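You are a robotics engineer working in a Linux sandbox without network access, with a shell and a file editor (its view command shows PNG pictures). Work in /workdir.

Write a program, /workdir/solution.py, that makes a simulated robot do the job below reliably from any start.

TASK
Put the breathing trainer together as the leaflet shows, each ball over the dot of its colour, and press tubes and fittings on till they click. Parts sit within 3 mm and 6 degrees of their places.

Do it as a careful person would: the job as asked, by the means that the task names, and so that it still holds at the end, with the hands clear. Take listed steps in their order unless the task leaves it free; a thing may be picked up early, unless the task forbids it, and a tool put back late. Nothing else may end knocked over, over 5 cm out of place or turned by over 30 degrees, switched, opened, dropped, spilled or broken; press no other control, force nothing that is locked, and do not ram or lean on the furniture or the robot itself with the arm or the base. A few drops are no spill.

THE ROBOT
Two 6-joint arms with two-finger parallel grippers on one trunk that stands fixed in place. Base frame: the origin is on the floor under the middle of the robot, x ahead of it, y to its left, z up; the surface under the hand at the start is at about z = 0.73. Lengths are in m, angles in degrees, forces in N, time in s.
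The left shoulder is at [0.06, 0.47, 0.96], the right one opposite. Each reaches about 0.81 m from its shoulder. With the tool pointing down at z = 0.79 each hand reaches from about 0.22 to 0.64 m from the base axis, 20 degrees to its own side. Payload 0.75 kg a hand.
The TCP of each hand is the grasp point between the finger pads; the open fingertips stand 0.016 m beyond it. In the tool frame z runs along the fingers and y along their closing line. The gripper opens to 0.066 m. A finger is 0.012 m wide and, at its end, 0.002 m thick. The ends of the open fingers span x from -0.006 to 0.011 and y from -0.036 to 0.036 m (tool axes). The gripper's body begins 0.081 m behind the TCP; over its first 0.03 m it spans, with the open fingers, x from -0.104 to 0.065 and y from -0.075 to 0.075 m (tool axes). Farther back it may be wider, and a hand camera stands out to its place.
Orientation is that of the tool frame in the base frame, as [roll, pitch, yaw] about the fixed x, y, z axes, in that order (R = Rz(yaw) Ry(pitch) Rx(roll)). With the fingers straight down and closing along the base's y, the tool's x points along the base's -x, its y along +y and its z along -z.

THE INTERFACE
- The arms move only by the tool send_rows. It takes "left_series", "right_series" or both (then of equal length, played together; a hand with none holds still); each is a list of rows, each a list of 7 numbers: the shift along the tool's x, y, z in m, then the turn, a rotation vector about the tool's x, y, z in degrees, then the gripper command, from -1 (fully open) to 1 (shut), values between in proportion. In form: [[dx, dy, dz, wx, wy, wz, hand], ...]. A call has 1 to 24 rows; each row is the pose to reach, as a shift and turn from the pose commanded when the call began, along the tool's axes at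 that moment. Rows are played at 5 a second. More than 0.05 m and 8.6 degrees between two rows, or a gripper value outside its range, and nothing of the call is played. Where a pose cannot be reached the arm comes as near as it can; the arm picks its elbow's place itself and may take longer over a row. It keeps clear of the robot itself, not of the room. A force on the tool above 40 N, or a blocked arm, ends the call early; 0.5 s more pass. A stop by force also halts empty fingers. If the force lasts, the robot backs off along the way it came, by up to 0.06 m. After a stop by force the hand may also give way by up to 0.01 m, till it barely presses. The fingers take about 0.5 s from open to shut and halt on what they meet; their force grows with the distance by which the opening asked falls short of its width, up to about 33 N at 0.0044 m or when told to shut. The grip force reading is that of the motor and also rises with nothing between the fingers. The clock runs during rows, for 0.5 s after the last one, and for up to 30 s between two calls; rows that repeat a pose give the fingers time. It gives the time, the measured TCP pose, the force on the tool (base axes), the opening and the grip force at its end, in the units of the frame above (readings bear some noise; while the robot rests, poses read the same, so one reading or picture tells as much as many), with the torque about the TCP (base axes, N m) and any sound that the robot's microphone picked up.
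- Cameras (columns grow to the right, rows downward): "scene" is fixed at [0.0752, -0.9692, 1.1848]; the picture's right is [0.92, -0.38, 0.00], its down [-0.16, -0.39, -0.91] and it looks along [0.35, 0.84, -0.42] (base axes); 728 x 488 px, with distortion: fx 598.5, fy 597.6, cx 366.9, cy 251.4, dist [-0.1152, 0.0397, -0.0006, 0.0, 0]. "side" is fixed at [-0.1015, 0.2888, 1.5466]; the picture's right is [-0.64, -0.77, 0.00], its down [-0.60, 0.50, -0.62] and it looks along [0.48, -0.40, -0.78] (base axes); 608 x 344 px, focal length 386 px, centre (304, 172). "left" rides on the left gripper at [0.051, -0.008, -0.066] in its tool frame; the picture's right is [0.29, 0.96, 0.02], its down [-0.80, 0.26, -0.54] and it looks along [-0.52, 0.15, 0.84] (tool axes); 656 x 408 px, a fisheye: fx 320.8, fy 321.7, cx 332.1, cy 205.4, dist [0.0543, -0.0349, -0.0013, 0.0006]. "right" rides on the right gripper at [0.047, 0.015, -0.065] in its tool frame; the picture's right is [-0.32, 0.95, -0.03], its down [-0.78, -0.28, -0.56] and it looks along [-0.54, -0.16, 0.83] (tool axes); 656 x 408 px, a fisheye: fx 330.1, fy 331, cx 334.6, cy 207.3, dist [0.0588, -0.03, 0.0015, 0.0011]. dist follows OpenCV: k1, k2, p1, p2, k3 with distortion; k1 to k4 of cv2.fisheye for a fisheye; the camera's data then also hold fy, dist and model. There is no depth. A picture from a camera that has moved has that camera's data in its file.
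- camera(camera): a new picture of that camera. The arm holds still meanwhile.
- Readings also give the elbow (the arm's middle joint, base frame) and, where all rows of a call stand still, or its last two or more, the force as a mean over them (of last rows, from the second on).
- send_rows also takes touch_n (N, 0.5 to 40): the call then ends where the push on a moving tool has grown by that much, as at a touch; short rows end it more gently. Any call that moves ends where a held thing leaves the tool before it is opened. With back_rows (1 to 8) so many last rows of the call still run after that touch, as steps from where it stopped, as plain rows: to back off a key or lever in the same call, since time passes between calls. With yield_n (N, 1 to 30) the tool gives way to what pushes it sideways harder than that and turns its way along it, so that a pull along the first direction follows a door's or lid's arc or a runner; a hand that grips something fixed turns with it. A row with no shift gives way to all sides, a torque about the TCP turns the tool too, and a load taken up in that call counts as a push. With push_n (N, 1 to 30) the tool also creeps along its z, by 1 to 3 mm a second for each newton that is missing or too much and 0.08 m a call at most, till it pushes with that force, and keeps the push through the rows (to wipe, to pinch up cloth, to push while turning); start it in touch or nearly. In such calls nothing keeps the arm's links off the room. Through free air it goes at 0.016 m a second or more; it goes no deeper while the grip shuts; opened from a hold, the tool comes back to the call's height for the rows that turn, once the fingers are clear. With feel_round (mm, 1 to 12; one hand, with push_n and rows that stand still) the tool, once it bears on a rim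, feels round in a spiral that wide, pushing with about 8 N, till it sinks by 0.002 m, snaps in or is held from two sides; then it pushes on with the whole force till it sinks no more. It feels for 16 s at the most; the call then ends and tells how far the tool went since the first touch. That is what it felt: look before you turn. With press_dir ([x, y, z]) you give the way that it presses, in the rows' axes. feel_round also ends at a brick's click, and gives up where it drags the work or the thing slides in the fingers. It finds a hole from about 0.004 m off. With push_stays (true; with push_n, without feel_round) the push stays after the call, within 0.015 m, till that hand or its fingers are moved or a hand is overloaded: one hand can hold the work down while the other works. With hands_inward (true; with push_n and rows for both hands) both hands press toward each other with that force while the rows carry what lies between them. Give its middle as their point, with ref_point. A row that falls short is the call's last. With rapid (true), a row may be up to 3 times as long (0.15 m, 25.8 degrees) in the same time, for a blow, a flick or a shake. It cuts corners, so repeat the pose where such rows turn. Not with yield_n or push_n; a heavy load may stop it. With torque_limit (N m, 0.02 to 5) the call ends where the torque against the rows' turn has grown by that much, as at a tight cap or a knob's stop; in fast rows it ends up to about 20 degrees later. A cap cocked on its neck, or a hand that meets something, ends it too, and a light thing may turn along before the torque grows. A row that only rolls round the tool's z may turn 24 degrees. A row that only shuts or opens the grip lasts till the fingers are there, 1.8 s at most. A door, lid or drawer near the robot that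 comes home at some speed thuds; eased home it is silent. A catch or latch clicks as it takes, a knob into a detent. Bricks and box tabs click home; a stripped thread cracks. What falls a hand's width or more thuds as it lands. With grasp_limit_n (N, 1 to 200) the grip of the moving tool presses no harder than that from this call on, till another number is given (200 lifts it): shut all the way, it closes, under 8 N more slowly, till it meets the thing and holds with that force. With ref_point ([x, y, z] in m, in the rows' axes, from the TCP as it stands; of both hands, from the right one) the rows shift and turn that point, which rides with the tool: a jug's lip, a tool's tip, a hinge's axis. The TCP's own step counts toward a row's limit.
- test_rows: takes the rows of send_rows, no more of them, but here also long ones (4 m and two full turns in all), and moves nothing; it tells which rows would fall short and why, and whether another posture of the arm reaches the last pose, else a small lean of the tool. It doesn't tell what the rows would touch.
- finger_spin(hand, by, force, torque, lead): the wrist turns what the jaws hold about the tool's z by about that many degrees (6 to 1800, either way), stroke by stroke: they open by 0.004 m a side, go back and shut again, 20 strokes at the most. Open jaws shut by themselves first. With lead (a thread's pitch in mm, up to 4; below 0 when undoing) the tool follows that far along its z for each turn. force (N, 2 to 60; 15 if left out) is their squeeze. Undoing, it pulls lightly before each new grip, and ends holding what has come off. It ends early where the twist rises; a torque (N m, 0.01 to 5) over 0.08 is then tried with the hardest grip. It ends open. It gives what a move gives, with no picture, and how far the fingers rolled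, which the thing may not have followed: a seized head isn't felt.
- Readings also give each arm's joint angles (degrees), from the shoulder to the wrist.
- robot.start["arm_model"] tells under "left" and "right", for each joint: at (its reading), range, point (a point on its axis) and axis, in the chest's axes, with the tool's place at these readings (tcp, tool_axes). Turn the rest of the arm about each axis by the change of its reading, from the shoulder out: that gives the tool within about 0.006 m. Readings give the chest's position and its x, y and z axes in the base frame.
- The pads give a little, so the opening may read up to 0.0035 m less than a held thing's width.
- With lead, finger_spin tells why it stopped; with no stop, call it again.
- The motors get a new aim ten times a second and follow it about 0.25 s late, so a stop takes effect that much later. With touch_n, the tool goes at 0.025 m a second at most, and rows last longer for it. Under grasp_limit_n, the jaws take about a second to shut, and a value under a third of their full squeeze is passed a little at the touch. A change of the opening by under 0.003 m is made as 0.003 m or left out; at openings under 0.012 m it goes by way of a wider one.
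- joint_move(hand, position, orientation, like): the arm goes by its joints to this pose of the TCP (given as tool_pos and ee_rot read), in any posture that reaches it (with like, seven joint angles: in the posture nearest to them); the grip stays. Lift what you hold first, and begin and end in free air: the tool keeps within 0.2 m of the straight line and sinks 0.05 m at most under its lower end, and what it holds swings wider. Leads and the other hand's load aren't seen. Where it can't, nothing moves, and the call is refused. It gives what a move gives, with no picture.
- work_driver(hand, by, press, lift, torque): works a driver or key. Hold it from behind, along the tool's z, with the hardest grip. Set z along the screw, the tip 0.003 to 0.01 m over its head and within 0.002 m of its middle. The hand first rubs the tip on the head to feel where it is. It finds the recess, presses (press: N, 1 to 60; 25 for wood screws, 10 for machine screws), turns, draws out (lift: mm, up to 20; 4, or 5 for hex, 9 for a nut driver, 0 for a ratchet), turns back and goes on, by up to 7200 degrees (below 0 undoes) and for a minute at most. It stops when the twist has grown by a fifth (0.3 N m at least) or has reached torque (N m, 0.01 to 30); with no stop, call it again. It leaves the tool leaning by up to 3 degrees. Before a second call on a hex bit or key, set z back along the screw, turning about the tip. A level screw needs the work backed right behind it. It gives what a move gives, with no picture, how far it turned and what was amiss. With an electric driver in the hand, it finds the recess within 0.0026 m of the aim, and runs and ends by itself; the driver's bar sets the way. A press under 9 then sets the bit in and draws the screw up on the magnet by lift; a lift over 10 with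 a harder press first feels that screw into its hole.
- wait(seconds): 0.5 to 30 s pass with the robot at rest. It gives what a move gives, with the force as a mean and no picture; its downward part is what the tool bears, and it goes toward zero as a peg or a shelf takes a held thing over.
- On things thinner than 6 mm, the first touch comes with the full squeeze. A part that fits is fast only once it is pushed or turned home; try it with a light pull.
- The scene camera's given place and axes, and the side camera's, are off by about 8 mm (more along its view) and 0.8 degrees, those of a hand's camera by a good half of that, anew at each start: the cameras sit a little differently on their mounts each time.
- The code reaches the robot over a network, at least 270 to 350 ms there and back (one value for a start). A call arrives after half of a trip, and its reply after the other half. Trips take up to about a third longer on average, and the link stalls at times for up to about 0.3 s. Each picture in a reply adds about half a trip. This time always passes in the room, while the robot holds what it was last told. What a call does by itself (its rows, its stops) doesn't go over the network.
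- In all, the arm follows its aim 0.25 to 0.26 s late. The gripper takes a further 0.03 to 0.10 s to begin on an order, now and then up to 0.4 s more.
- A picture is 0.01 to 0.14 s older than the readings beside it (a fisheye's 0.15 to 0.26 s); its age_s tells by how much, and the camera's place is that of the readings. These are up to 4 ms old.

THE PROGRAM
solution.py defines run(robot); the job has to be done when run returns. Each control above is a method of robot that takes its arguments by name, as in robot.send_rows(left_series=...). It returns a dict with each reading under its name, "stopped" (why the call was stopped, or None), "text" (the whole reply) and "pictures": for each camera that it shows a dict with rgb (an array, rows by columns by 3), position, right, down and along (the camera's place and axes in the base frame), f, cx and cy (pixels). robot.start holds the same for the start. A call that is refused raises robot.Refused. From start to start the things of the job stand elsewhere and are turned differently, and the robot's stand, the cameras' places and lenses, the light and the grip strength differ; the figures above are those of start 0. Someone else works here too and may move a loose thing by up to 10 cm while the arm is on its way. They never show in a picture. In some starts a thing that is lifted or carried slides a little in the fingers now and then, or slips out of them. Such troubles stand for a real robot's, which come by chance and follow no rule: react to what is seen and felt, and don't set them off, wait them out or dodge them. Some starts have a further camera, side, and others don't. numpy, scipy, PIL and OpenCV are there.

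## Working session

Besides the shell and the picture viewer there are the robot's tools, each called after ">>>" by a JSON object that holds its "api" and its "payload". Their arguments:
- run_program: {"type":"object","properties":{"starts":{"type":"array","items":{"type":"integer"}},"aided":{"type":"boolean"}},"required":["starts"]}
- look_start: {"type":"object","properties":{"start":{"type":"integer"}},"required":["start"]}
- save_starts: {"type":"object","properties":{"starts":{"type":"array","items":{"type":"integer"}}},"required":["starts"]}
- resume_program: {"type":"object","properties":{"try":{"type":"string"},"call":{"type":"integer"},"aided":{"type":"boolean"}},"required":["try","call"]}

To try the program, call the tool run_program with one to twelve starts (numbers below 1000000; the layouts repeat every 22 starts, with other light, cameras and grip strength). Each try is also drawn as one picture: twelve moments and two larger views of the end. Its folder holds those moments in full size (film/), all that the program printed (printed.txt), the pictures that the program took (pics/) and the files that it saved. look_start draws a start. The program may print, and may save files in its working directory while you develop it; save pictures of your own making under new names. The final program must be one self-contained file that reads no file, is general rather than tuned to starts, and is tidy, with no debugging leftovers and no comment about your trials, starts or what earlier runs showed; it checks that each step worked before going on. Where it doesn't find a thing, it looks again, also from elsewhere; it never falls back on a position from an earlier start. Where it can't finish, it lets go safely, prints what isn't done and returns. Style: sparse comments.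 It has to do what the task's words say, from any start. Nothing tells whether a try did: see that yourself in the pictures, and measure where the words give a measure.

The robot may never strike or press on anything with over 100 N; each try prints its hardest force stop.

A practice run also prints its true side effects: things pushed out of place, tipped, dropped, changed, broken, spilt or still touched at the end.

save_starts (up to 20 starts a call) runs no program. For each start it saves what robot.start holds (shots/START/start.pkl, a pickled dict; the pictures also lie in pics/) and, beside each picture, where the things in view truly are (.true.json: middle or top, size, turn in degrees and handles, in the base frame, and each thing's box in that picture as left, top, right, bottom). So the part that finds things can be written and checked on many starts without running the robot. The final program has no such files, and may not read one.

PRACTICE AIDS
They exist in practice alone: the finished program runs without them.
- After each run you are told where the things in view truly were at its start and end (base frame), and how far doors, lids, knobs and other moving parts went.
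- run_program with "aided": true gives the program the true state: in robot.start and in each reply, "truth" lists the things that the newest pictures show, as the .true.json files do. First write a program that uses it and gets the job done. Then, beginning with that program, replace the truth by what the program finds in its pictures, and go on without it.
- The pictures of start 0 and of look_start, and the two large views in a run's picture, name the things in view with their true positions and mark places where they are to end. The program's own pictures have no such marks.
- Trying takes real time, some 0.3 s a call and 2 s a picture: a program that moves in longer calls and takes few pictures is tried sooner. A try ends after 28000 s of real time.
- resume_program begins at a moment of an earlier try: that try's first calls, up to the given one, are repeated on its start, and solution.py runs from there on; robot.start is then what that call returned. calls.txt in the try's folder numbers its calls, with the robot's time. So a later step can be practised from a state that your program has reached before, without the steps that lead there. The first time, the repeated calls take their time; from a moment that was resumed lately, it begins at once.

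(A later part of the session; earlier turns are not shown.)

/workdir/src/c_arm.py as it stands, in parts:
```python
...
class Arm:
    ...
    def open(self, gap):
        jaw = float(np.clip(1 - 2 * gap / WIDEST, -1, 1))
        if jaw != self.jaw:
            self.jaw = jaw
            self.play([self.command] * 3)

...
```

>>> {"api": "run_program", "payload": {"starts": [350,351,352,353,354,355,356,357,358,359]}}

```text
start 350: the program ran to its end; ended at 1029 s after 605 calls; force stops 0; side effects: none; picture: runs/036_start350/film.png
truly, at the start (base frame, m): breathing trainer base middle [0.486, -0.052, 0.783], turned -127.0 degrees; ball seat middle [0.266, 0.306, 0.738], turned -131.0 degrees; red ball middle [0.303, 0.2, 0.744], turned 53.0 degrees; ball seat middle [0.36, 0.192, 0.743], turned -156.0 degrees; yellow ball middle [0.326, 0.153, 0.744], turned 149.0 degrees; ball seat middle [0.469, 0.109, 0.743], turned -124.0 degrees; green ball middle [0.331, 0.301, 0.739], turned 125.0 degrees; clear tube middle [0.523, 0.244, 0.749], turned -179.0 degrees; clear tube middle [0.389, 0.298, 0.747], turned 37.0 degrees; clear tube middle [0.589, 0.254, 0.743], turned -122.0 degrees; trainer head middle [0.481, -0.279, 0.744], turned 91.0 degrees; round filter middle [0.322, -0.389, 0.751], turned -104.0 degrees; ribbed neck middle [0.316, -0.334, 0.744], turned 102.0 degrees; flat mouthpiece middle [0.271, -0.254, 0.736], turned -174.0 degrees; white tube board middle [0.414, 0.188, 0.734], turned -86.0 degrees; muslin cloth middle [0.536, 0.441, 0.749], its own corners [[0.557, 0.451, 0.728], [0.528, 0.33, 0.728], [0.609, 0.394, 0.728], [0.531, 0.567, 0.728]], 25% lying open
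truly, at the end (base frame, m): breathing trainer base middle [0.344, -0.057, 0.783], turned 20.0 degrees; ball seat middle [0.354, -0.034, 0.755], turned 37.0 degrees; red ball middle [0.314, -0.048, 0.774], turned 43.0 degrees; ball seat middle [0.314, -0.048, 0.755], turned -18.0 degrees; yellow ball middle [0.354, -0.034, 0.774], turned -4.0 degrees; ball seat middle [0.396, -0.019, 0.755], turned 137.0 degrees; green ball middle [0.396, -0.019, 0.774], turned -145.0 degrees; clear tube middle [0.355, -0.033, 0.792], turned 69.0 degrees; clear tube middle [0.314, -0.048, 0.792], turned 38.0 degrees; clear tube middle [0.396, -0.019, 0.792], turned 64.0 degrees; trainer head middle [0.337, -0.04, 0.843], turned 20.0 degrees; round filter middle [0.299, -0.101, 0.77], turned 110.0 degrees; ribbed neck middle [0.299, -0.101, 0.81], turned -92.0 degrees; flat mouthpiece middle [0.299, -0.101, 0.854], turned -160.0 degrees; muslin cloth middle [0.536, 0.441, 0.749], its own corners [[0.557, 0.451, 0.728], [0.528, 0.33, 0.728], [0.609, 0.394, 0.728], [0.531, 0.567, 0.728]], 25% lying open; filter cap middle [0.578, -0.524, 0.748], turned -87.0 degrees
The trainer is put together.

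start 351: the program ran to its end; ended at 963 s after 602 calls; force stops 0; side effects: none; picture: runs/036_start351/film.png
truly, at the start (base frame, m): breathing trainer base middle [0.495, -0.021, 0.779], turned 92.0 degrees; ball seat middle [0.34, 0.283, 0.739], turned -153.0 degrees; red ball middle [0.39, 0.147, 0.74], turned -142.0 degrees; ball seat middle [0.448, 0.272, 0.739], turned 39.0 degrees; yellow ball middle [0.402, 0.24, 0.74], turned 98.0 degrees; ball seat middle [0.398, 0.04, 0.733], turned 84.0 degrees; green ball middle [0.503, 0.344, 0.734], turned 125.0 degrees; clear tube middle [0.378, 0.341, 0.742], turned 148.0 degrees; clear tube middle [0.651, 0.161, 0.739], turned -59.0 degrees; clear tube middle [0.546, 0.106, 0.744], turned 79.0 degrees; trainer head middle [0.501, -0.246, 0.74], turned 76.0 degrees; round filter middle [0.311, -0.216, 0.747], turned 6.0 degrees; ribbed neck middle [0.29, -0.337, 0.734], turned 168.0 degrees; flat mouthpiece middle [0.406, -0.257, 0.737], turned 80.0 degrees; white tube board middle [0.452, 0.212, 0.729], turned -99.0 degrees; grey fittings board middle [0.428, -0.238, 0.729], turned -99.0 degrees
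truly, at the end (base frame, m): breathing trainer base middle [0.455, -0.028, 0.779], turned 37.0 degrees; ball seat middle [0.424, -0.028, 0.75], turned 37.0 degrees; red ball middle [0.424, -0.028, 0.77], turned -148.0 degrees; ball seat middle [0.458, -0.001, 0.75], turned -42.0 degrees; yellow ball middle [0.458, -0.001, 0.77], turned -64.0 degrees; ball seat middle [0.493, 0.026, 0.75], turned 167.0 degrees; green ball middle [0.493, 0.026, 0.77], turned -76.0 degrees; clear tube middle [0.424, -0.028, 0.788], turned 63.0 degrees; clear tube middle [0.494, 0.026, 0.788], turned 21.0 degrees; clear tube middle [0.459, -0.001, 0.788], turned 110.0 degrees; trainer head middle [0.444, -0.013, 0.839], turned 38.0 degrees; round filter middle [0.426, -0.084, 0.766], turned 28.0 degrees; ribbed neck middle [0.426, -0.084, 0.807], turned -67.0 degrees; flat mouthpiece middle [0.426, -0.084, 0.851], turned -141.0 degrees; filter cap middle [0.461, -0.544, 0.741], turned -95.0 degrees; felt filter middle [0.466, -0.482, 0.738], turned -95.0 degrees
The trainer is put together.

start 352: the program ran to its end; ended at 1076 s after 635 calls; force stops 0; side effects: none; picture: runs/036_start352/film.png
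truly, at the start (base frame, m): breathing trainer base middle [0.386, -0.19, 0.785], turned -176.0 degrees; ball seat middle [0.427, 0.028, 0.745], turned 6.0 degrees; red ball middle [0.373, 0.015, 0.746], turned -85.0 degrees; ball seat middle [0.275, 0.154, 0.74], turned -77.0 degrees; yellow ball middle [0.261, -0.069, 0.741], turned 150.0 degrees; ball seat middle [0.362, -0.075, 0.74], turned -167.0 degrees; green ball middle [0.499, 0.118, 0.746], turned 168.0 degrees; clear tube middle [0.45, 0.146, 0.748], turned -24.0 degrees; clear tube middle [0.384, 0.095, 0.751], turned -126.0 degrees; clear tube middle [0.586, 0.101, 0.745], turned -60.0 degrees; trainer head middle [0.424, -0.453, 0.746], turned 118.0 degrees; round filter middle [0.294, -0.449, 0.753], turned 65.0 degrees; ribbed neck middle [0.243, -0.498, 0.745], turned -163.0 degrees; flat mouthpiece middle [0.369, -0.499, 0.744], turned -28.0 degrees; grey fittings board middle [0.371, -0.443, 0.736], turned -88.0 degrees; white tube board middle [0.414, 0.038, 0.736], turned -94.0 degrees
truly, at the end (base frame, m): breathing trainer base middle [0.334, -0.169, 0.785], turned 19.0 degrees; ball seat middle [0.345, -0.145, 0.757], turned 160.0 degrees; red ball middle [0.305, -0.159, 0.776], turned 34.0 degrees; ball seat middle [0.385, -0.131, 0.757], turned 4.0 degrees; yellow ball middle [0.345, -0.145, 0.776], turned 143.0 degrees; ball seat middle [0.305, -0.159, 0.757], turned 93.0 degrees; green ball middle [0.385, -0.131, 0.776], turned 96.0 degrees; clear tube middle [0.305, -0.159, 0.793], turned 76.0 degrees; clear tube middle [0.385, -0.131, 0.793], turned 84.0 degrees; clear tube middle [0.345, -0.145, 0.793], turned 79.0 degrees; trainer head middle [0.327, -0.151, 0.844], turned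 19.0 degrees; round filter middle [0.29, -0.212, 0.772], turned 54.0 degrees; ribbed neck middle [0.29, -0.212, 0.811], turned -26.0 degrees; flat mouthpiece middle [0.29, -0.212, 0.856], turned -161.0 degrees; grey fittings board middle [0.371, -0.443, 0.736], turned -88.0 degrees; felt filter middle [0.433, -0.673, 0.746], turned -84.0 degrees
The trainer is put together.

start 353: the program ran to its end; ended at 945 s after 574 calls; force stops 0; side effects: none; picture: runs/036_start353/film.png
truly, at the start (base frame, m): breathing trainer base middle [0.418, -0.034, 0.785], turned 19.0 degrees; ball seat middle [0.368, 0.228, 0.745], turned 24.0 degrees; red ball middle [0.304, 0.143, 0.746], turned 155.0 degrees; ball seat middle [0.415, 0.148, 0.745], turned 105.0 degrees; yellow ball middle [0.352, 0.18, 0.746], turned -33.0 degrees; ball seat middle [0.428, 0.109, 0.745], turned 69.0 degrees; green ball middle [0.256, 0.253, 0.74], turned 84.0 degrees; clear tube middle [0.51, 0.19, 0.75], turned -99.0 degrees; clear tube middle [0.413, 0.349, 0.745], turned -98.0 degrees; clear tube middle [0.565, 0.12, 0.745], turned 26.0 degrees; trainer head middle [0.47, -0.262, 0.746], turned 3.0 degrees; round filter middle [0.353, -0.242, 0.752], turned 145.0 degrees; ribbed neck middle [0.463, -0.42, 0.742], turned -12.0 degrees; flat mouthpiece middle [0.331, -0.358, 0.743], turned -43.0 degrees; white tube board middle [0.403, 0.162, 0.735], turned -86.0 degrees; grey fittings board middle [0.456, -0.3, 0.735], turned -97.0 degrees
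truly, at the end (base frame, m): breathing trainer base middle [0.417, -0.029, 0.785], turned 21.0 degrees; ball seat middle [0.386, -0.02, 0.756], turned 21.0 degrees; red ball middle [0.386, -0.02, 0.776], turned 147.0 degrees; ball seat middle [0.428, -0.005, 0.756], turned 47.0 degrees; yellow ball middle [0.428, -0.005, 0.776], turned -48.0 degrees; ball seat middle [0.468, 0.011, 0.756], turned 25.0 degrees; green ball middle [0.468, 0.011, 0.776], turned -150.0 degrees; clear tube middle [0.468, 0.012, 0.794], turned 68.0 degrees; clear tube middle [0.428, -0.004, 0.794], turned -4.0 degrees; clear tube middle [0.387, -0.02, 0.794], turned -167.0 degrees; trainer head middle [0.41, -0.011, 0.845], turned 22.0 degrees; round filter middle [0.374, -0.075, 0.772], turned 77.0 degrees; ribbed neck middle [0.374, -0.075, 0.812], turned -66.0 degrees; flat mouthpiece middle [0.374, -0.075, 0.857], turned -158.0 degrees; muslin cloth middle [0.52, 0.403, 0.75], its own corners [[0.541, 0.412, 0.729], [0.512, 0.291, 0.729], [0.592, 0.355, 0.729], [0.514, 0.528, 0.729]], 25% lying open; filter cap middle [0.605, -0.562, 0.748], turned -100.0 degrees
The trainer is put together.

start 354: the program ran to its end; ended at 931 s after 574 calls; force stops 0; side effects: none; picture: runs/036_start354/film.png
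truly, at the start (base frame, m): breathing trainer base middle [0.463, -0.065, 0.791], turned 14.0 degrees; ball seat middle [0.305, 0.293, 0.748], turned -139.0 degrees; red ball middle [0.465, 0.187, 0.751], turned 176.0 degrees; ball seat middle [0.376, 0.194, 0.75], turned 168.0 degrees; yellow ball middle [0.271, 0.11, 0.746], turned 69.0 degrees; ball seat middle [0.378, 0.034, 0.745], turned -44.0 degrees; green ball middle [0.381, 0.296, 0.746], turned -55.0 degrees; clear tube middle [0.536, 0.252, 0.756], turned -155.0 degrees; clear tube middle [0.544, 0.174, 0.756], turned 126.0 degrees; clear tube middle [0.541, 0.015, 0.75], turned 89.0 degrees; trainer head middle [0.481, -0.345, 0.751], turned 53.0 degrees; round filter middle [0.262, -0.316, 0.752], turned 135.0 degrees; ribbed neck middle [0.397, -0.251, 0.751], turned 144.0 degrees; flat mouthpiece middle [0.293, -0.243, 0.749], turned -156.0 degrees; grey fittings board middle [0.407, -0.282, 0.74], turned -81.0 degrees; white tube board middle [0.422, 0.182, 0.741], turned -91.0 degrees
truly, at the end (base frame, m): breathing trainer base middle [0.344, -0.08, 0.791], turned 33.0 degrees; ball seat middle [0.312, -0.077, 0.762], turned 29.0 degrees; red ball middle [0.312, -0.077, 0.782], turned -84.0 degrees; ball seat middle [0.387, -0.029, 0.762], turned 173.0 degrees; yellow ball middle [0.349, -0.054, 0.782], turned -173.0 degrees; ball seat middle [0.349, -0.054, 0.762], turned -42.0 degrees; green ball middle [0.387, -0.029, 0.782], turned -165.0 degrees; clear tube middle [0.312, -0.077, 0.8], turned 52.0 degrees; clear tube middle [0.349, -0.053, 0.8], turned 73.0 degrees; clear tube middle [0.387, -0.029, 0.8], turned -137.0 degrees; trainer head middle [0.333, -0.063, 0.852], turned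 33.0 degrees; round filter middle [0.31, -0.133, 0.778], turned 107.0 degrees; ribbed neck middle [0.31, -0.133, 0.819], turned -130.0 degrees; flat mouthpiece middle [0.31, -0.133, 0.863], turned -148.0 degrees; felt filter middle [0.475, -0.61, 0.75], turned -72.0 degrees; jet cone middle [0.532, -0.592, 0.758], turned -72.0 degrees
The trainer is put together.

start 355: the program ran to its end; ended at 1551 s after 912 calls; force stops 0; side effects: none; picture: runs/036_start355/film.png
truly, at the start (base frame, m): breathing trainer base middle [0.418, -0.069, 0.785], turned 171.0 degrees; ball seat middle [0.42, 0.168, 0.746], turned -87.0 degrees; red ball middle [0.409, 0.236, 0.741], turned -117.0 degrees; ball seat middle [0.484, 0.188, 0.746], turned -76.0 degrees; yellow ball middle [0.36, 0.063, 0.747], turned 55.0 degrees; ball seat middle [0.463, 0.023, 0.74], turned -38.0 degrees; green ball middle [0.33, 0.136, 0.741], turned -149.0 degrees; clear tube middle [0.449, 0.132, 0.751], turned 24.0 degrees; clear tube middle [0.553, 0.138, 0.782], turned -30.0 degrees; clear tube middle [0.644, 0.211, 0.746], turned -19.0 degrees; trainer head middle [0.531, -0.302, 0.747], turned 106.0 degrees; round filter middle [0.392, -0.38, 0.753], turned 166.0 degrees; ribbed neck middle [0.432, -0.462, 0.743], turned -161.0 degrees; flat mouthpiece middle [0.375, -0.247, 0.738], turned 113.0 degrees; white tube board middle [0.469, 0.132, 0.736], turned -86.0 degrees; grey fittings board middle [0.501, -0.358, 0.736], turned -96.0 degrees
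truly, at the end (base frame, m): breathing trainer base middle [0.409, -0.083, 0.785], turned 60.0 degrees; ball seat middle [0.424, -0.02, 0.757], turned 29.0 degrees; red ball middle [0.38, -0.094, 0.776], turned 95.0 degrees; ball seat middle [0.38, -0.094, 0.757], turned -60.0 degrees; yellow ball middle [0.402, -0.058, 0.776], turned 69.0 degrees; ball seat middle [0.402, -0.058, 0.757], turned -130.0 degrees; green ball middle [0.424, -0.02, 0.776], turned 73.0 degrees; clear tube middle [0.402, -0.057, 0.793], turned -51.0 degrees; clear tube middle [0.38, -0.095, 0.793], turned -122.0 degrees; clear tube middle [0.424, -0.02, 0.793], turned 119.0 degrees; trainer head middle [0.393, -0.074, 0.844], turned 60.0 degrees; round filter middle [0.403, -0.145, 0.772], turned 92.0 degrees; ribbed neck middle [0.403, -0.145, 0.812], turned -97.0 degrees; flat mouthpiece middle [0.403, -0.144, 0.855], turned 60.0 degrees; felt filter middle [0.583, -0.582, 0.746], turned -73.0 degrees; grey fittings board middle [0.501, -0.358, 0.736], turned -96.0 degrees
The trainer is put together.

start 356: the program ran to its end; ended at 992 s after 632 calls; force stops 0; side effects: none; picture: runs/036_start356/film.png
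truly, at the start (base frame, m): breathing trainer base middle [0.431, -0.066, 0.793], turned 54.0 degrees; ball seat middle [0.483, 0.19, 0.752], turned -20.0 degrees; red ball middle [0.337, 0.112, 0.753], turned -126.0 degrees; ball seat middle [0.373, 0.309, 0.746], turned -69.0 degrees; yellow ball middle [0.411, 0.236, 0.753], turned 169.0 degrees; ball seat middle [0.432, 0.107, 0.752], turned -37.0 degrees; green ball middle [0.344, 0.202, 0.753], turned -4.0 degrees; clear tube middle [0.557, 0.279, 0.758], turned 172.0 degrees; clear tube middle [0.599, 0.185, 0.755], turned -40.0 degrees; clear tube middle [0.62, 0.109, 0.752], turned 12.0 degrees; trainer head middle [0.454, -0.412, 0.752], turned 28.0 degrees; round filter middle [0.446, -0.243, 0.76], turned -7.0 degrees; ribbed neck middle [0.356, -0.275, 0.752], turned 56.0 degrees; flat mouthpiece middle [0.312, -0.312, 0.748], turned -120.0 degrees; white tube board middle [0.438, 0.189, 0.742], turned -85.0 degrees; grey fittings board middle [0.467, -0.305, 0.742], turned -107.0 degrees
truly, at the end (base frame, m): breathing trainer base middle [0.389, -0.018, 0.793], turned 31.0 degrees; ball seat middle [0.357, -0.014, 0.764], turned -95.0 degrees; red ball middle [0.357, -0.014, 0.785], turned -30.0 degrees; ball seat middle [0.434, 0.033, 0.764], turned 6.0 degrees; yellow ball middle [0.395, 0.009, 0.785], turned -168.0 degrees; ball seat middle [0.395, 0.009, 0.764], turned -6.0 degrees; green ball middle [0.434, 0.033, 0.785], turned 10.0 degrees; clear tube middle [0.357, -0.014, 0.802], turned 51.0 degrees; clear tube middle [0.396, 0.009, 0.802], turned 139.0 degrees; clear tube middle [0.435, 0.033, 0.802], turned 161.0 degrees; trainer head middle [0.379, -0.001, 0.855], turned 31.0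 degrees; round filter middle [0.353, -0.071, 0.78], turned -67.0 degrees; ribbed neck middle [0.353, -0.071, 0.822], turned -33.0 degrees; flat mouthpiece middle [0.354, -0.071, 0.867], turned -149.0 degrees; felt filter middle [0.591, -0.539, 0.752], turned -62.0 degrees; muslin cloth middle [0.574, 0.428, 0.758], its own corners [[0.595, 0.436, 0.736], [0.561, 0.317, 0.736], [0.645, 0.378, 0.736], [0.574, 0.553, 0.736]], 25% lying open
The trainer is put together.

start 357: the program ran to its end; ended at 961 s after 602 calls; force stops 0; side effects: none; picture: runs/036_start357/film.png
truly, at the start (base frame, m): breathing trainer base middle [0.422, -0.078, 0.796], turned 24.0 degrees; ball seat middle [0.387, 0.256, 0.753], turned -143.0 degrees; red ball middle [0.364, 0.112, 0.756], turned -117.0 degrees; ball seat middle [0.439, 0.191, 0.755], turned 29.0 degrees; yellow ball middle [0.356, 0.15, 0.758], turned 156.0 degrees; ball seat middle [0.401, 0.034, 0.752], turned 71.0 degrees; green ball middle [0.3, 0.255, 0.75], turned -61.0 degrees; clear tube middle [0.549, 0.287, 0.756], turned -120.0 degrees; clear tube middle [0.436, 0.13, 0.761], turned 63.0 degrees; clear tube middle [0.603, 0.14, 0.759], turned -69.0 degrees; trainer head middle [0.278, -0.35, 0.756], turned 94.0 degrees; round filter middle [0.37, -0.384, 0.763], turned -44.0 degrees; ribbed neck middle [0.405, -0.324, 0.756], turned -16.0 degrees; flat mouthpiece middle [0.439, -0.331, 0.753], turned -12.0 degrees; white tube board middle [0.443, 0.14, 0.746], turned -97.0 degrees; grey fittings board middle [0.376, -0.309, 0.745], turned -80.0 degrees
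truly, at the end (base frame, m): breathing trainer base middle [0.334, -0.071, 0.796], turned 48.0 degrees; ball seat middle [0.334, -0.044, 0.767], turned 78.0 degrees; red ball middle [0.303, -0.077, 0.787], turned -63.0 degrees; ball seat middle [0.363, -0.011, 0.767], turned 121.0 degrees; yellow ball middle [0.334, -0.044, 0.787], turned 22.0 degrees; ball seat middle [0.303, -0.077, 0.767], turned 77.0 degrees; green ball middle [0.363, -0.011, 0.787], turned 50.0 degrees; clear tube middle [0.363, -0.011, 0.805], turned -83.0 degrees; clear tube middle [0.333, -0.044, 0.805], turned 63.0 degrees; clear tube middle [0.303, -0.077, 0.805], turned 36.0 degrees; trainer head middle [0.32, -0.058, 0.858], turned 47.0 degrees; round filter middle [0.316, -0.133, 0.783], turned 4.0 degrees; ribbed neck middle [0.316, -0.133, 0.824], turned -45.0 degrees; flat mouthpiece middle [0.316, -0.133, 0.87], turned -132.0 degrees; filter cap middle [0.496, -0.605, 0.758], turned -105.0 degrees; felt filter middle [0.513, -0.543, 0.755], turned -105.0 degrees
The trainer is put together.

start 358: the program ran to its end; ended at 948 s after 578 calls; force stops 0; side effects: none; picture: runs/036_start358/film.png
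truly, at the start (base frame, m): breathing trainer base middle [0.484, -0.077, 0.777], turned -51.0 degrees; ball seat middle [0.385, 0.223, 0.738], turned 129.0 degrees; red ball middle [0.444, 0.138, 0.739], turned -78.0 degrees; ball seat middle [0.326, 0.249, 0.732], turned 78.0 degrees; yellow ball middle [0.351, 0.104, 0.739], turned 16.0 degrees; ball seat middle [0.458, 0.071, 0.738], turned 132.0 degrees; green ball middle [0.336, 0.174, 0.739], turned -107.0 degrees; clear tube middle [0.473, 0.265, 0.738], turned 93.0 degrees; clear tube middle [0.502, 0.162, 0.743], turned -147.0 degrees; clear tube middle [0.645, 0.197, 0.738], turned -164.0 degrees; trainer head middle [0.355, -0.4, 0.738], turned 82.0 degrees; round filter middle [0.28, -0.282, 0.745], turned -141.0 degrees; ribbed neck middle [0.463, -0.247, 0.738], turned -114.0 degrees; flat mouthpiece middle [0.303, -0.379, 0.736], turned 154.0 degrees; white tube board middle [0.458, 0.137, 0.728], turned -93.0 degrees; grey fittings board middle [0.389, -0.312, 0.728], turned -110.0 degrees
truly, at the end (base frame, m): breathing trainer base middle [0.371, -0.055, 0.777], turned 29.0 degrees; ball seat middle [0.341, -0.051, 0.749], turned -86.0 degrees; red ball middle [0.341, -0.051, 0.769], turned -159.0 degrees; ball seat middle [0.378, -0.03, 0.749], turned -165.0 degrees; yellow ball middle [0.378, -0.03, 0.769], turned -6.0 degrees; ball seat middle [0.415, -0.009, 0.749], turned 148.0 degrees; green ball middle [0.415, -0.009, 0.769], turned 71.0 degrees; clear tube middle [0.416, -0.009, 0.786], turned 103.0 degrees; clear tube middle [0.34, -0.051, 0.786], turned 66.0 degrees; clear tube middle [0.378, -0.03, 0.786], turned 60.0 degrees; trainer head middle [0.361, -0.039, 0.837],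 turned 29.0 degrees; round filter middle [0.334, -0.106, 0.764], turned 158.0 degrees; ribbed neck middle [0.334, -0.106, 0.804], turned -140.0 degrees; flat mouthpiece middle [0.334, -0.105, 0.848], turned -150.0 degrees; filter cap middle [0.477, -0.585, 0.741], turned -99.0 degrees; felt filter middle [0.488, -0.52, 0.737], turned -99.0 degrees
The trainer is put together.

start 359: the program ran to its end; ended at 1096 s after 655 calls; force stops 0; side effects: none; picture: runs/036_start359/film.png
truly, at the start (base frame, m): breathing trainer base middle [0.384, -0.198, 0.79], turned 115.0 degrees; ball seat middle [0.474, 0.108, 0.748], turned -124.0 degrees; red ball middle [0.307, 0.152, 0.749], turned -163.0 degrees; ball seat middle [0.543, 0.074, 0.748], turned -174.0 degrees; yellow ball middle [0.437, -0.004, 0.749], turned 124.0 degrees; ball seat middle [0.402, -0.044, 0.748], turned -48.0 degrees; green ball middle [0.304, 0.081, 0.749], turned 85.0 degrees; clear tube middle [0.589, -0.023, 0.748], turned 131.0 degrees; clear tube middle [0.451, 0.046, 0.754], turned -73.0 degrees; clear tube middle [0.489, -0.046, 0.787], turned -123.0 degrees; trainer head middle [0.41, -0.511, 0.749], turned -151.0 degrees; round filter middle [0.256, -0.4, 0.756], turned 138.0 degrees; ribbed neck middle [0.239, -0.327, 0.748], turned 0.0 degrees; flat mouthpiece middle [0.276, -0.344, 0.746], turned -34.0 degrees; grey fittings board middle [0.365, -0.418, 0.737], turned -90.0 degrees; white tube board middle [0.415, 0.038, 0.738], turned -102.0 degrees
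truly, at the end (base frame, m): breathing trainer base middle [0.341, -0.151, 0.79], turned 21.0 degrees; ball seat middle [0.353, -0.126, 0.76], turned -105.0 degrees; red ball middle [0.309, -0.142, 0.781], turned -157.0 degrees; ball seat middle [0.397, -0.109, 0.76], turned 140.0 degrees; yellow ball middle [0.353, -0.126, 0.781], turned -61.0 degrees; ball seat middle [0.309, -0.142, 0.76], turned 65.0 degrees; green ball middle [0.397, -0.109, 0.781], turned 93.0 degrees; clear tube middle [0.397, -0.109, 0.799], turned 57.0 degrees; clear tube middle [0.353, -0.125, 0.799], turned -60.0 degrees; clear tube middle [0.31, -0.142, 0.799], turned -116.0 degrees; trainer head middle [0.334, -0.132, 0.854], turned 21.0 degrees; round filter middle [0.295, -0.199, 0.776], turned 114.0 degrees; ribbed neck middle [0.295, -0.199, 0.819], turned -18.0 degrees; flat mouthpiece middle [0.295, -0.199, 0.866], turned -159.0 degrees; grey fittings board middle [0.365, -0.418, 0.737], turned -90.0 degrees; felt filter middle [0.51, -0.706, 0.747], turned -70.0 degrees
The trainer is put together.
```

View /workdir/runs/036_start355/film.png

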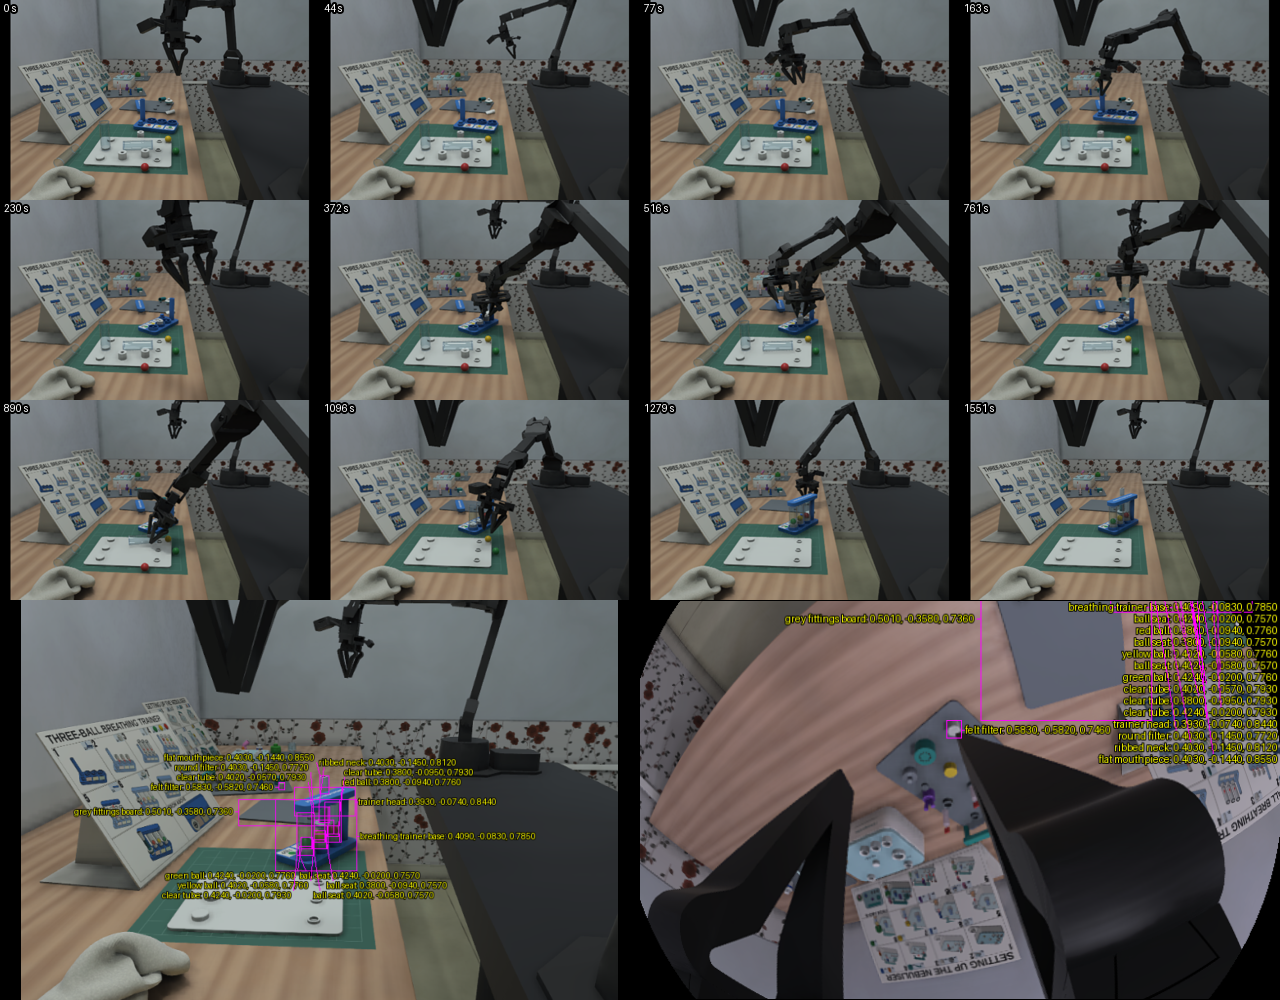

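```bash
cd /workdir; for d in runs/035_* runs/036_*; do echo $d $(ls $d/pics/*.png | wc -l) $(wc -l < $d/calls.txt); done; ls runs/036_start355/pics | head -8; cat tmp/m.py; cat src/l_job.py
```

```text
runs/035_start340 119 571
runs/035_start341 143 711
runs/035_start342 125 609
runs/035_start343 137 646
runs/035_start344 124 627
runs/035_start345 120 577
runs/035_start346 142 679
runs/035_start347 140 658
runs/035_start348 126 621
runs/035_start349 120 587
runs/036_start350 124 605
runs/036_start351 122 602
runs/036_start352 132 635
runs/036_start353 118 574
runs/036_start354 119 574
runs/036_start355 201 912
runs/036_start356 135 632
runs/036_start357 124 602
runs/036_start358 120 578
runs/036_start359 130 655
000_left.json
000_left.png
000_right.json
000_right.png
000_scene.json
000_scene.png
000_side.json
000_side.png
import cv2, numpy as np, sys
def montage(files, cols, out, scale=1.0, crop=None):
    ims=[]
    for f in files:
        im=cv2.imread(f)
        if im is None: im=np.zeros((100,100,3),np.uint8)
        if crop: im=im[crop[1]:crop[3],crop[0]:crop[2]]
        im=cv2.resize(im,None,fx=scale,fy=scale,interpolation=cv2.INTER_CUBIC if scale>1 else cv2.INTER_AREA)
        cv2.putText(im,f[-32:],(3,12),0,0.4,(0,255,255),1)
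        ims.append(im)
    h=max(i.shape[0] for i in ims); w=max(i.shape[1] for i in ims)
    rows=(len(ims)+cols-1)//cols
    M=np.zeros((h*rows,w*cols,3),np.uint8)
    for k,i in enumerate(ims):
        M[(k//cols)*h:(k//cols)*h+i.shape[0],(k%cols)*w:(k%cols)*w+i.shape[1]]=i
    cv2.imwrite(out,M)


# ---------------------------------------------------------------- the job

# A part's place on the base, the heights above it at which the part meets the trainer and is surely on, and if it clicks.
Step = namedtuple("Step", "name shape home entry snug clicks")

# Where to try a part, along and across the arm's reach; a hand that bears down slides outward.
PECKS = np.array([(-0.5, 0), (-1.8, 0), (-0.8, 2), (-0.8, -2), (1.5, 0), (-3.2, 1.5), (-3.2, -1.5)]) * MM


def leaflet(colours):
    def step(name, shape, at, z, entry, snug, clicks=True):
        return Step(name, shape, shift(BASE.size([*at, z])), BASE.size(entry), snug * MM, clicks)

    return [*[step(f"seat for the {name} ball", SEAT, at, 18, 8, 4.2, False) for name, at in zip(colours, COLLARS)],
            *[step(f"tube for the {name} ball", TUBE, at, 18, 22, 6) for name, at in zip(colours, COLLARS)],
            *[step(f"{name} ball", BALLS[name], at, 37.7, 81.5, 0, False) for name, at in zip(colours, COLLARS)],
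            step("head", HEAD, (-1.2, 20), 110, 9, 5.2), step("filter", FILTER, SPIGOT_AT, 26, 9, 5.2),
            step("neck", NECK, SPIGOT_AT, 52.8, 11.3, 6), step("mouthpiece", MOUTHPIECE, SPIGOT_AT, 111.8, 10, 8)]


def last_held(step):
    """Where on the base the hand lets go of the part: a ball at the top of its tube."""
    return raised(step.home, step.entry * isinstance(step.shape, Ball))


class Job(Carrier):
    def approach(self, arm, step, joint):
        """Brings the held part over its place; gives the pose on the base in which it is to go there."""
        for _ in range(3):
            held = arm.held[1]
            cost, pose, q = self.placing(arm, step.shape, inv(held), self.base @ last_held(step))
            if not np.isfinite(cost):
                self.put_aside(arm, self.base @ last_held(step))
                raise Trouble("the place is out of reach with this grip")
            goal = inv(self.base) @ pose
            self.park(self.other(arm))
            self.travel(arm, arm.solve(raised(pose @ inv(held), joint[2] - last_held(step)[2, 3] + 40 * MM), q))
            if step.shape is MOUTHPIECE:
                arm.held, arm.looks = (step.shape, held @ turn(2, self.slot_turn(self.other(arm), arm.pose() @ held))), []
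                self.park(self.other(arm))
            self.align(arm, joint, 1)
            if norm(to_twist(arm.held[1] @ inv(held))[3:]) < 6 * DEG:
                break
        return goal

    def insert(self, arm, step):
        """Puts the held part in its place, presses it home if it has to click, and lets go."""
        joint, clicks = raised(step.home, step.entry)[:3, 3], self.clicks()
        goal = self.approach(arm, step, joint)
        gap = arm.gap

        def hand(height, offset=(0, 0)):
            T = raised(self.base @ goal @ inv(arm.held[1]), height)
            return shift(arm.outward(T[:3, 3], *offset)) @ T

        if isinstance(step.shape, Ball):
            arm.lower(hand(14 * MM), 3 * MM)
            self.align(arm, joint, 1)
            arm.lower(hand(0), 1.5 * MM)
        else:
            arm.lower(self.vetted(arm, hand(step.entry + 9 * MM)), 3 * MM)
            for k, offset in enumerate(PECKS):
                self.align(arm, joint, 2 + (k == 1) - (step.shape in (SEAT, FILTER) and k < 2))
                self.vetted(arm, hand(2 * MM))
                arm.lower(hand(step.entry + 2.5 * MM, offset), 0.8 * MM)
                mark_('peck', k=k, shape=step.shape, home=step.home, T=hand(0, offset), arm=arm)
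                left = arm.sink(hand(0, offset), arm.held[1][:3, 3], step.snug * step.clicks)
                if left < step.snug or self.clicks() > clicks:
                    break
                mark_('stuck', k=k, shape=step.shape, home=step.home, T=hand(0, offset), arm=arm)
                arm.rise(step.entry + 10 * MM - (arm.pose() - hand(0))[2, 3])
                if k == len(PECKS) - 1 or arm.gap < gap - 1.3 * MM:
                    self.put_aside(arm, self.base @ goal)
                    raise Trouble("the part does not go on")
            mark_('sunk', k=k, shape=step.shape, home=step.home, T=hand(0, offset), arm=arm)
            for k in range(3 * step.clicks):
                if k:
                    self.align(arm, joint, 2)
                    if norm(to_twist(inv(arm.pose()) @ hand(0))[3:]) > 6 * DEG:
                        break
                    arm.glide(hand(0), speed=0.015, free=False)
                    arm.sway(hand(0), arm.held[1][:3, 3], 1.5 * MM, 5)
                if self.clicks() > clicks or arm.press(arm.held[1][:3, 3]):
                    break
        mark_('let', k=0, shape=step.shape, home=step.home, T=hand(0), arm=arm)
        self.leave(arm)

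    def thumb(self, step):
        """Presses a part that stands in its place home with the fingertips, a tube from inside; true if it clicked."""
        shape = step.shape
        gap, depth = (12 * MM, 13 * MM) if shape is TUBE else (0, 0)
        spins = np.arange(90, 450, 180 if shape is MOUTHPIECE else 15) * DEG
        top = self.base @ raised(step.home, shape.size(shape.height) - depth)
        T = top @ turn(2, spins)[:, None] @ turn(1, np.pi + np.arange(-40, 41, 10) * DEG)
        choices = []
        for arm in self.arms:
            cost, q = self.space().descent(arm, T, hand_spheres(gap))
            cost += (angle_between(T[..., :3, 2], -EZ) / (20 * DEG)) ** 2
            best = np.unravel_index(cost.argmin(), cost.shape)
            choices.append((cost[best], arm, inv(self.base) @ T[best], q[best]))
        cost, arm, hand, q = min(choices, key=lambda c: c[0])
        if not np.isfinite(cost):
            raise Trouble("no hand can press the part home")
        self.fitted.append((shape, raised(step.home, MM)))
        try:
            self.park(self.other(arm))
            self.travel(arm, arm.solve(raised(self.base @ hand, LIFTS[-1]), q))
            arm.open(WIDEST)
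            fit = self.sight_trainer(self.picture(arm), self.base)
        finally:
            self.fitted.pop()
        self.base = fit.T if fit else self.base
        arm.open(gap)
        arm.lower(raised(self.base @ hand, 30 * MM), 1.5 * MM)
        met = 3 * MM < arm.sink(raised(self.base @ hand, -10 * MM), np.zeros(3), radii=()) < 20 * MM
        clicked = met and arm.press(np.zeros(3))
        mark_('let', k=9, shape=step.shape, home=step.home, T=self.base @ hand, arm=arm)
        arm.open(0)
        arm.rise(LIFTS[-1])
        return clicked

    def holder(self):
        return next((arm for arm in self.arms if arm.held), None)

    def working(self):
        return self.holder() or min(self.arms, key=lambda arm: arm.pose()[2, 3])

    def back_off(self):
        for arm in self.arms * 2:
            if self.space().clearance(arm.pose(), hand_spheres(arm.gap)) < 25 * MM:
                arm.rise(45 * MM)

    def search(self, step, attempt, point):
        """Looks the table over anew, and closely round a point; true if the part turns out to stand in its place."""
        arm = self.arms[step.shape in STOCK["right"]]
        views = self.overview(arm, 0.01 * min(attempt, 4))
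        views += self.look_round(arm, np.r_[point[:2], self.table], 0.28, self.dice.normal((0.2, 0), 0.3, (2, 2)))
        if step.shape not in self.take_stock(views, STOCK[arm.side], AREAS[arm.side]):
            return False
        if self.handled and self.at_home(arm, step.shape, step.home):
            return True
        other = self.other(arm)
        self.take_stock(views + self.overview(other, 0.01 * min(attempt, 4)), [step.shape], TABLE, attempt > 1)
        return False

    def regain(self, step, attempt):
        """Gets its bearings after something went wrong; true if the part turns out to stand in its place."""
        arm = self.working()
        point = arm.pose()[:3, 3]
        self.back_off()
        self.find_base(self.other(arm) if arm.held else arm)
        if not arm.held and self.search(step, attempt, point):
            return True
        astray = self.awkward(self.base) > self.settled + 2 and self.unfitted(HEAD)
        if arm.held and (astray or attempt % 3 == 0):
            self.put_aside(arm, self.base @ last_held(step))
        if astray:
            self.shift_base()
        return False

    def fit(self, step):
        problem, clicks, self.handled = None, self.clicks(), False
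        for attempt in range(8):
            try:
                mark_('attempt', job=self, name=step.name, attempt=attempt, problem=problem)
                if step.clicks and self.clicks() > clicks:
                    if self.holder():
                        self.leave(self.holder())
                    return self.back_off()
                if not attempt or not self.regain(step, attempt):
                    arm = self.holder() or self.fetch(step.shape, self.base @ last_held(step))
                    self.insert(arm, step)
                    if not step.clicks and not self.at_home(arm, step.shape, step.home):
                        raise Trouble("it does not show in its place")
                if not step.clicks or self.clicks() > clicks or self.thumb(step):
                    return
                raise Trouble("it does not click")
            except (Trouble, self.robot.Refused) as error:
                problem = error
        raise Trouble(problem)

    def prepare(self):
        """Surveys the table and brings the base within reach; gives the colours of its dots."""
        colours = None
        for attempt in range(6):
            try:
                if colours:
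                    self.find_base(self.working())
                else:
                    colours = self.survey(0.03 * bool(attempt))
                mark_('survey', job=self)
                self.shift_base()
                return colours
            except (Trouble, self.robot.Refused) as error:
                problem = error
                mark_('note', text=str(error))
                self.let_go()
        raise Trouble(problem)

    def inspect(self):
        arm = self.working()
        self.find_base(arm)
        if abs(self.slot_turn(arm, self.trainer()[-1][1])) > 6 * DEG:
            raise Trouble("the mouthpiece sits turned")

    def let_go(self):
        """Sets down whatever a hand still holds and lifts the hands off the table."""
        for arm in self.arms:
            with contextlib.suppress(Trouble, self.robot.Refused):
                if arm.held and arm.held[0] is not BASE:
                    self.put_aside(arm, self.base)
            with contextlib.suppress(Trouble, self.robot.Refused):
                self.put_down_here(arm)
                self.back_off()


def run(robot):
    job = Job(robot)
    steps = leaflet(COLOURS)
    try:
        steps = leaflet(job.prepare())
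        for step in steps:
            job.fit(step)
            job.fitted.append((step.shape, step.home))
        job.inspect()
        print("The trainer is put together.")
    except (Trouble, robot.Refused) as problem:
        left = [step.name for step in steps[len(job.fitted):]] + ["final check"]
        print(f"Not done: {', '.join(left)} ({problem}).")
        job.let_go()
    for arm in job.arms:
        with contextlib.suppress(Trouble, robot.Refused):
            job.park(arm)
```

```bash
cd /workdir && cat > tmp/v355.py <<'EOF'
import sys,glob,cv2,numpy as np
d=sys.argv[1]; lo,hi=float(sys.argv[2]),float(sys.argv[3])
calls=[l.split() for l in open(d+'/calls.txt')]
ts=[float(c[1]) for c in calls if c[3]=='camera']
files=sorted(f for f in glob.glob(d+'/pics/*.png') if '/000_' not in f)
ims=[]
for t,f in zip(ts,files):
    if lo<=t<=hi:
        im=cv2.resize(cv2.imread(f),(262,163),interpolation=cv2.INTER_AREA)
        cv2.putText(im,f"{t:.0f}s {f.split('/')[-1][:-4]}",(3,12),0,0.4,(0,255,255),1); ims.append(im)
cols=7; rows=-(-len(ims)//cols)
M=np.zeros((163*rows,262*cols,3),np.uint8)
for k,i in enumerate(ims): M[k//cols*163:k//cols*163+163,k%cols*262:k%cols*262+262]=i
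cv2.imwrite('tmp/v.png',M); print(len(ts),len(files),len(ims))
EOF
python tmp/v355.py runs/036_start355 420 860
```

```text
197 197 51
```

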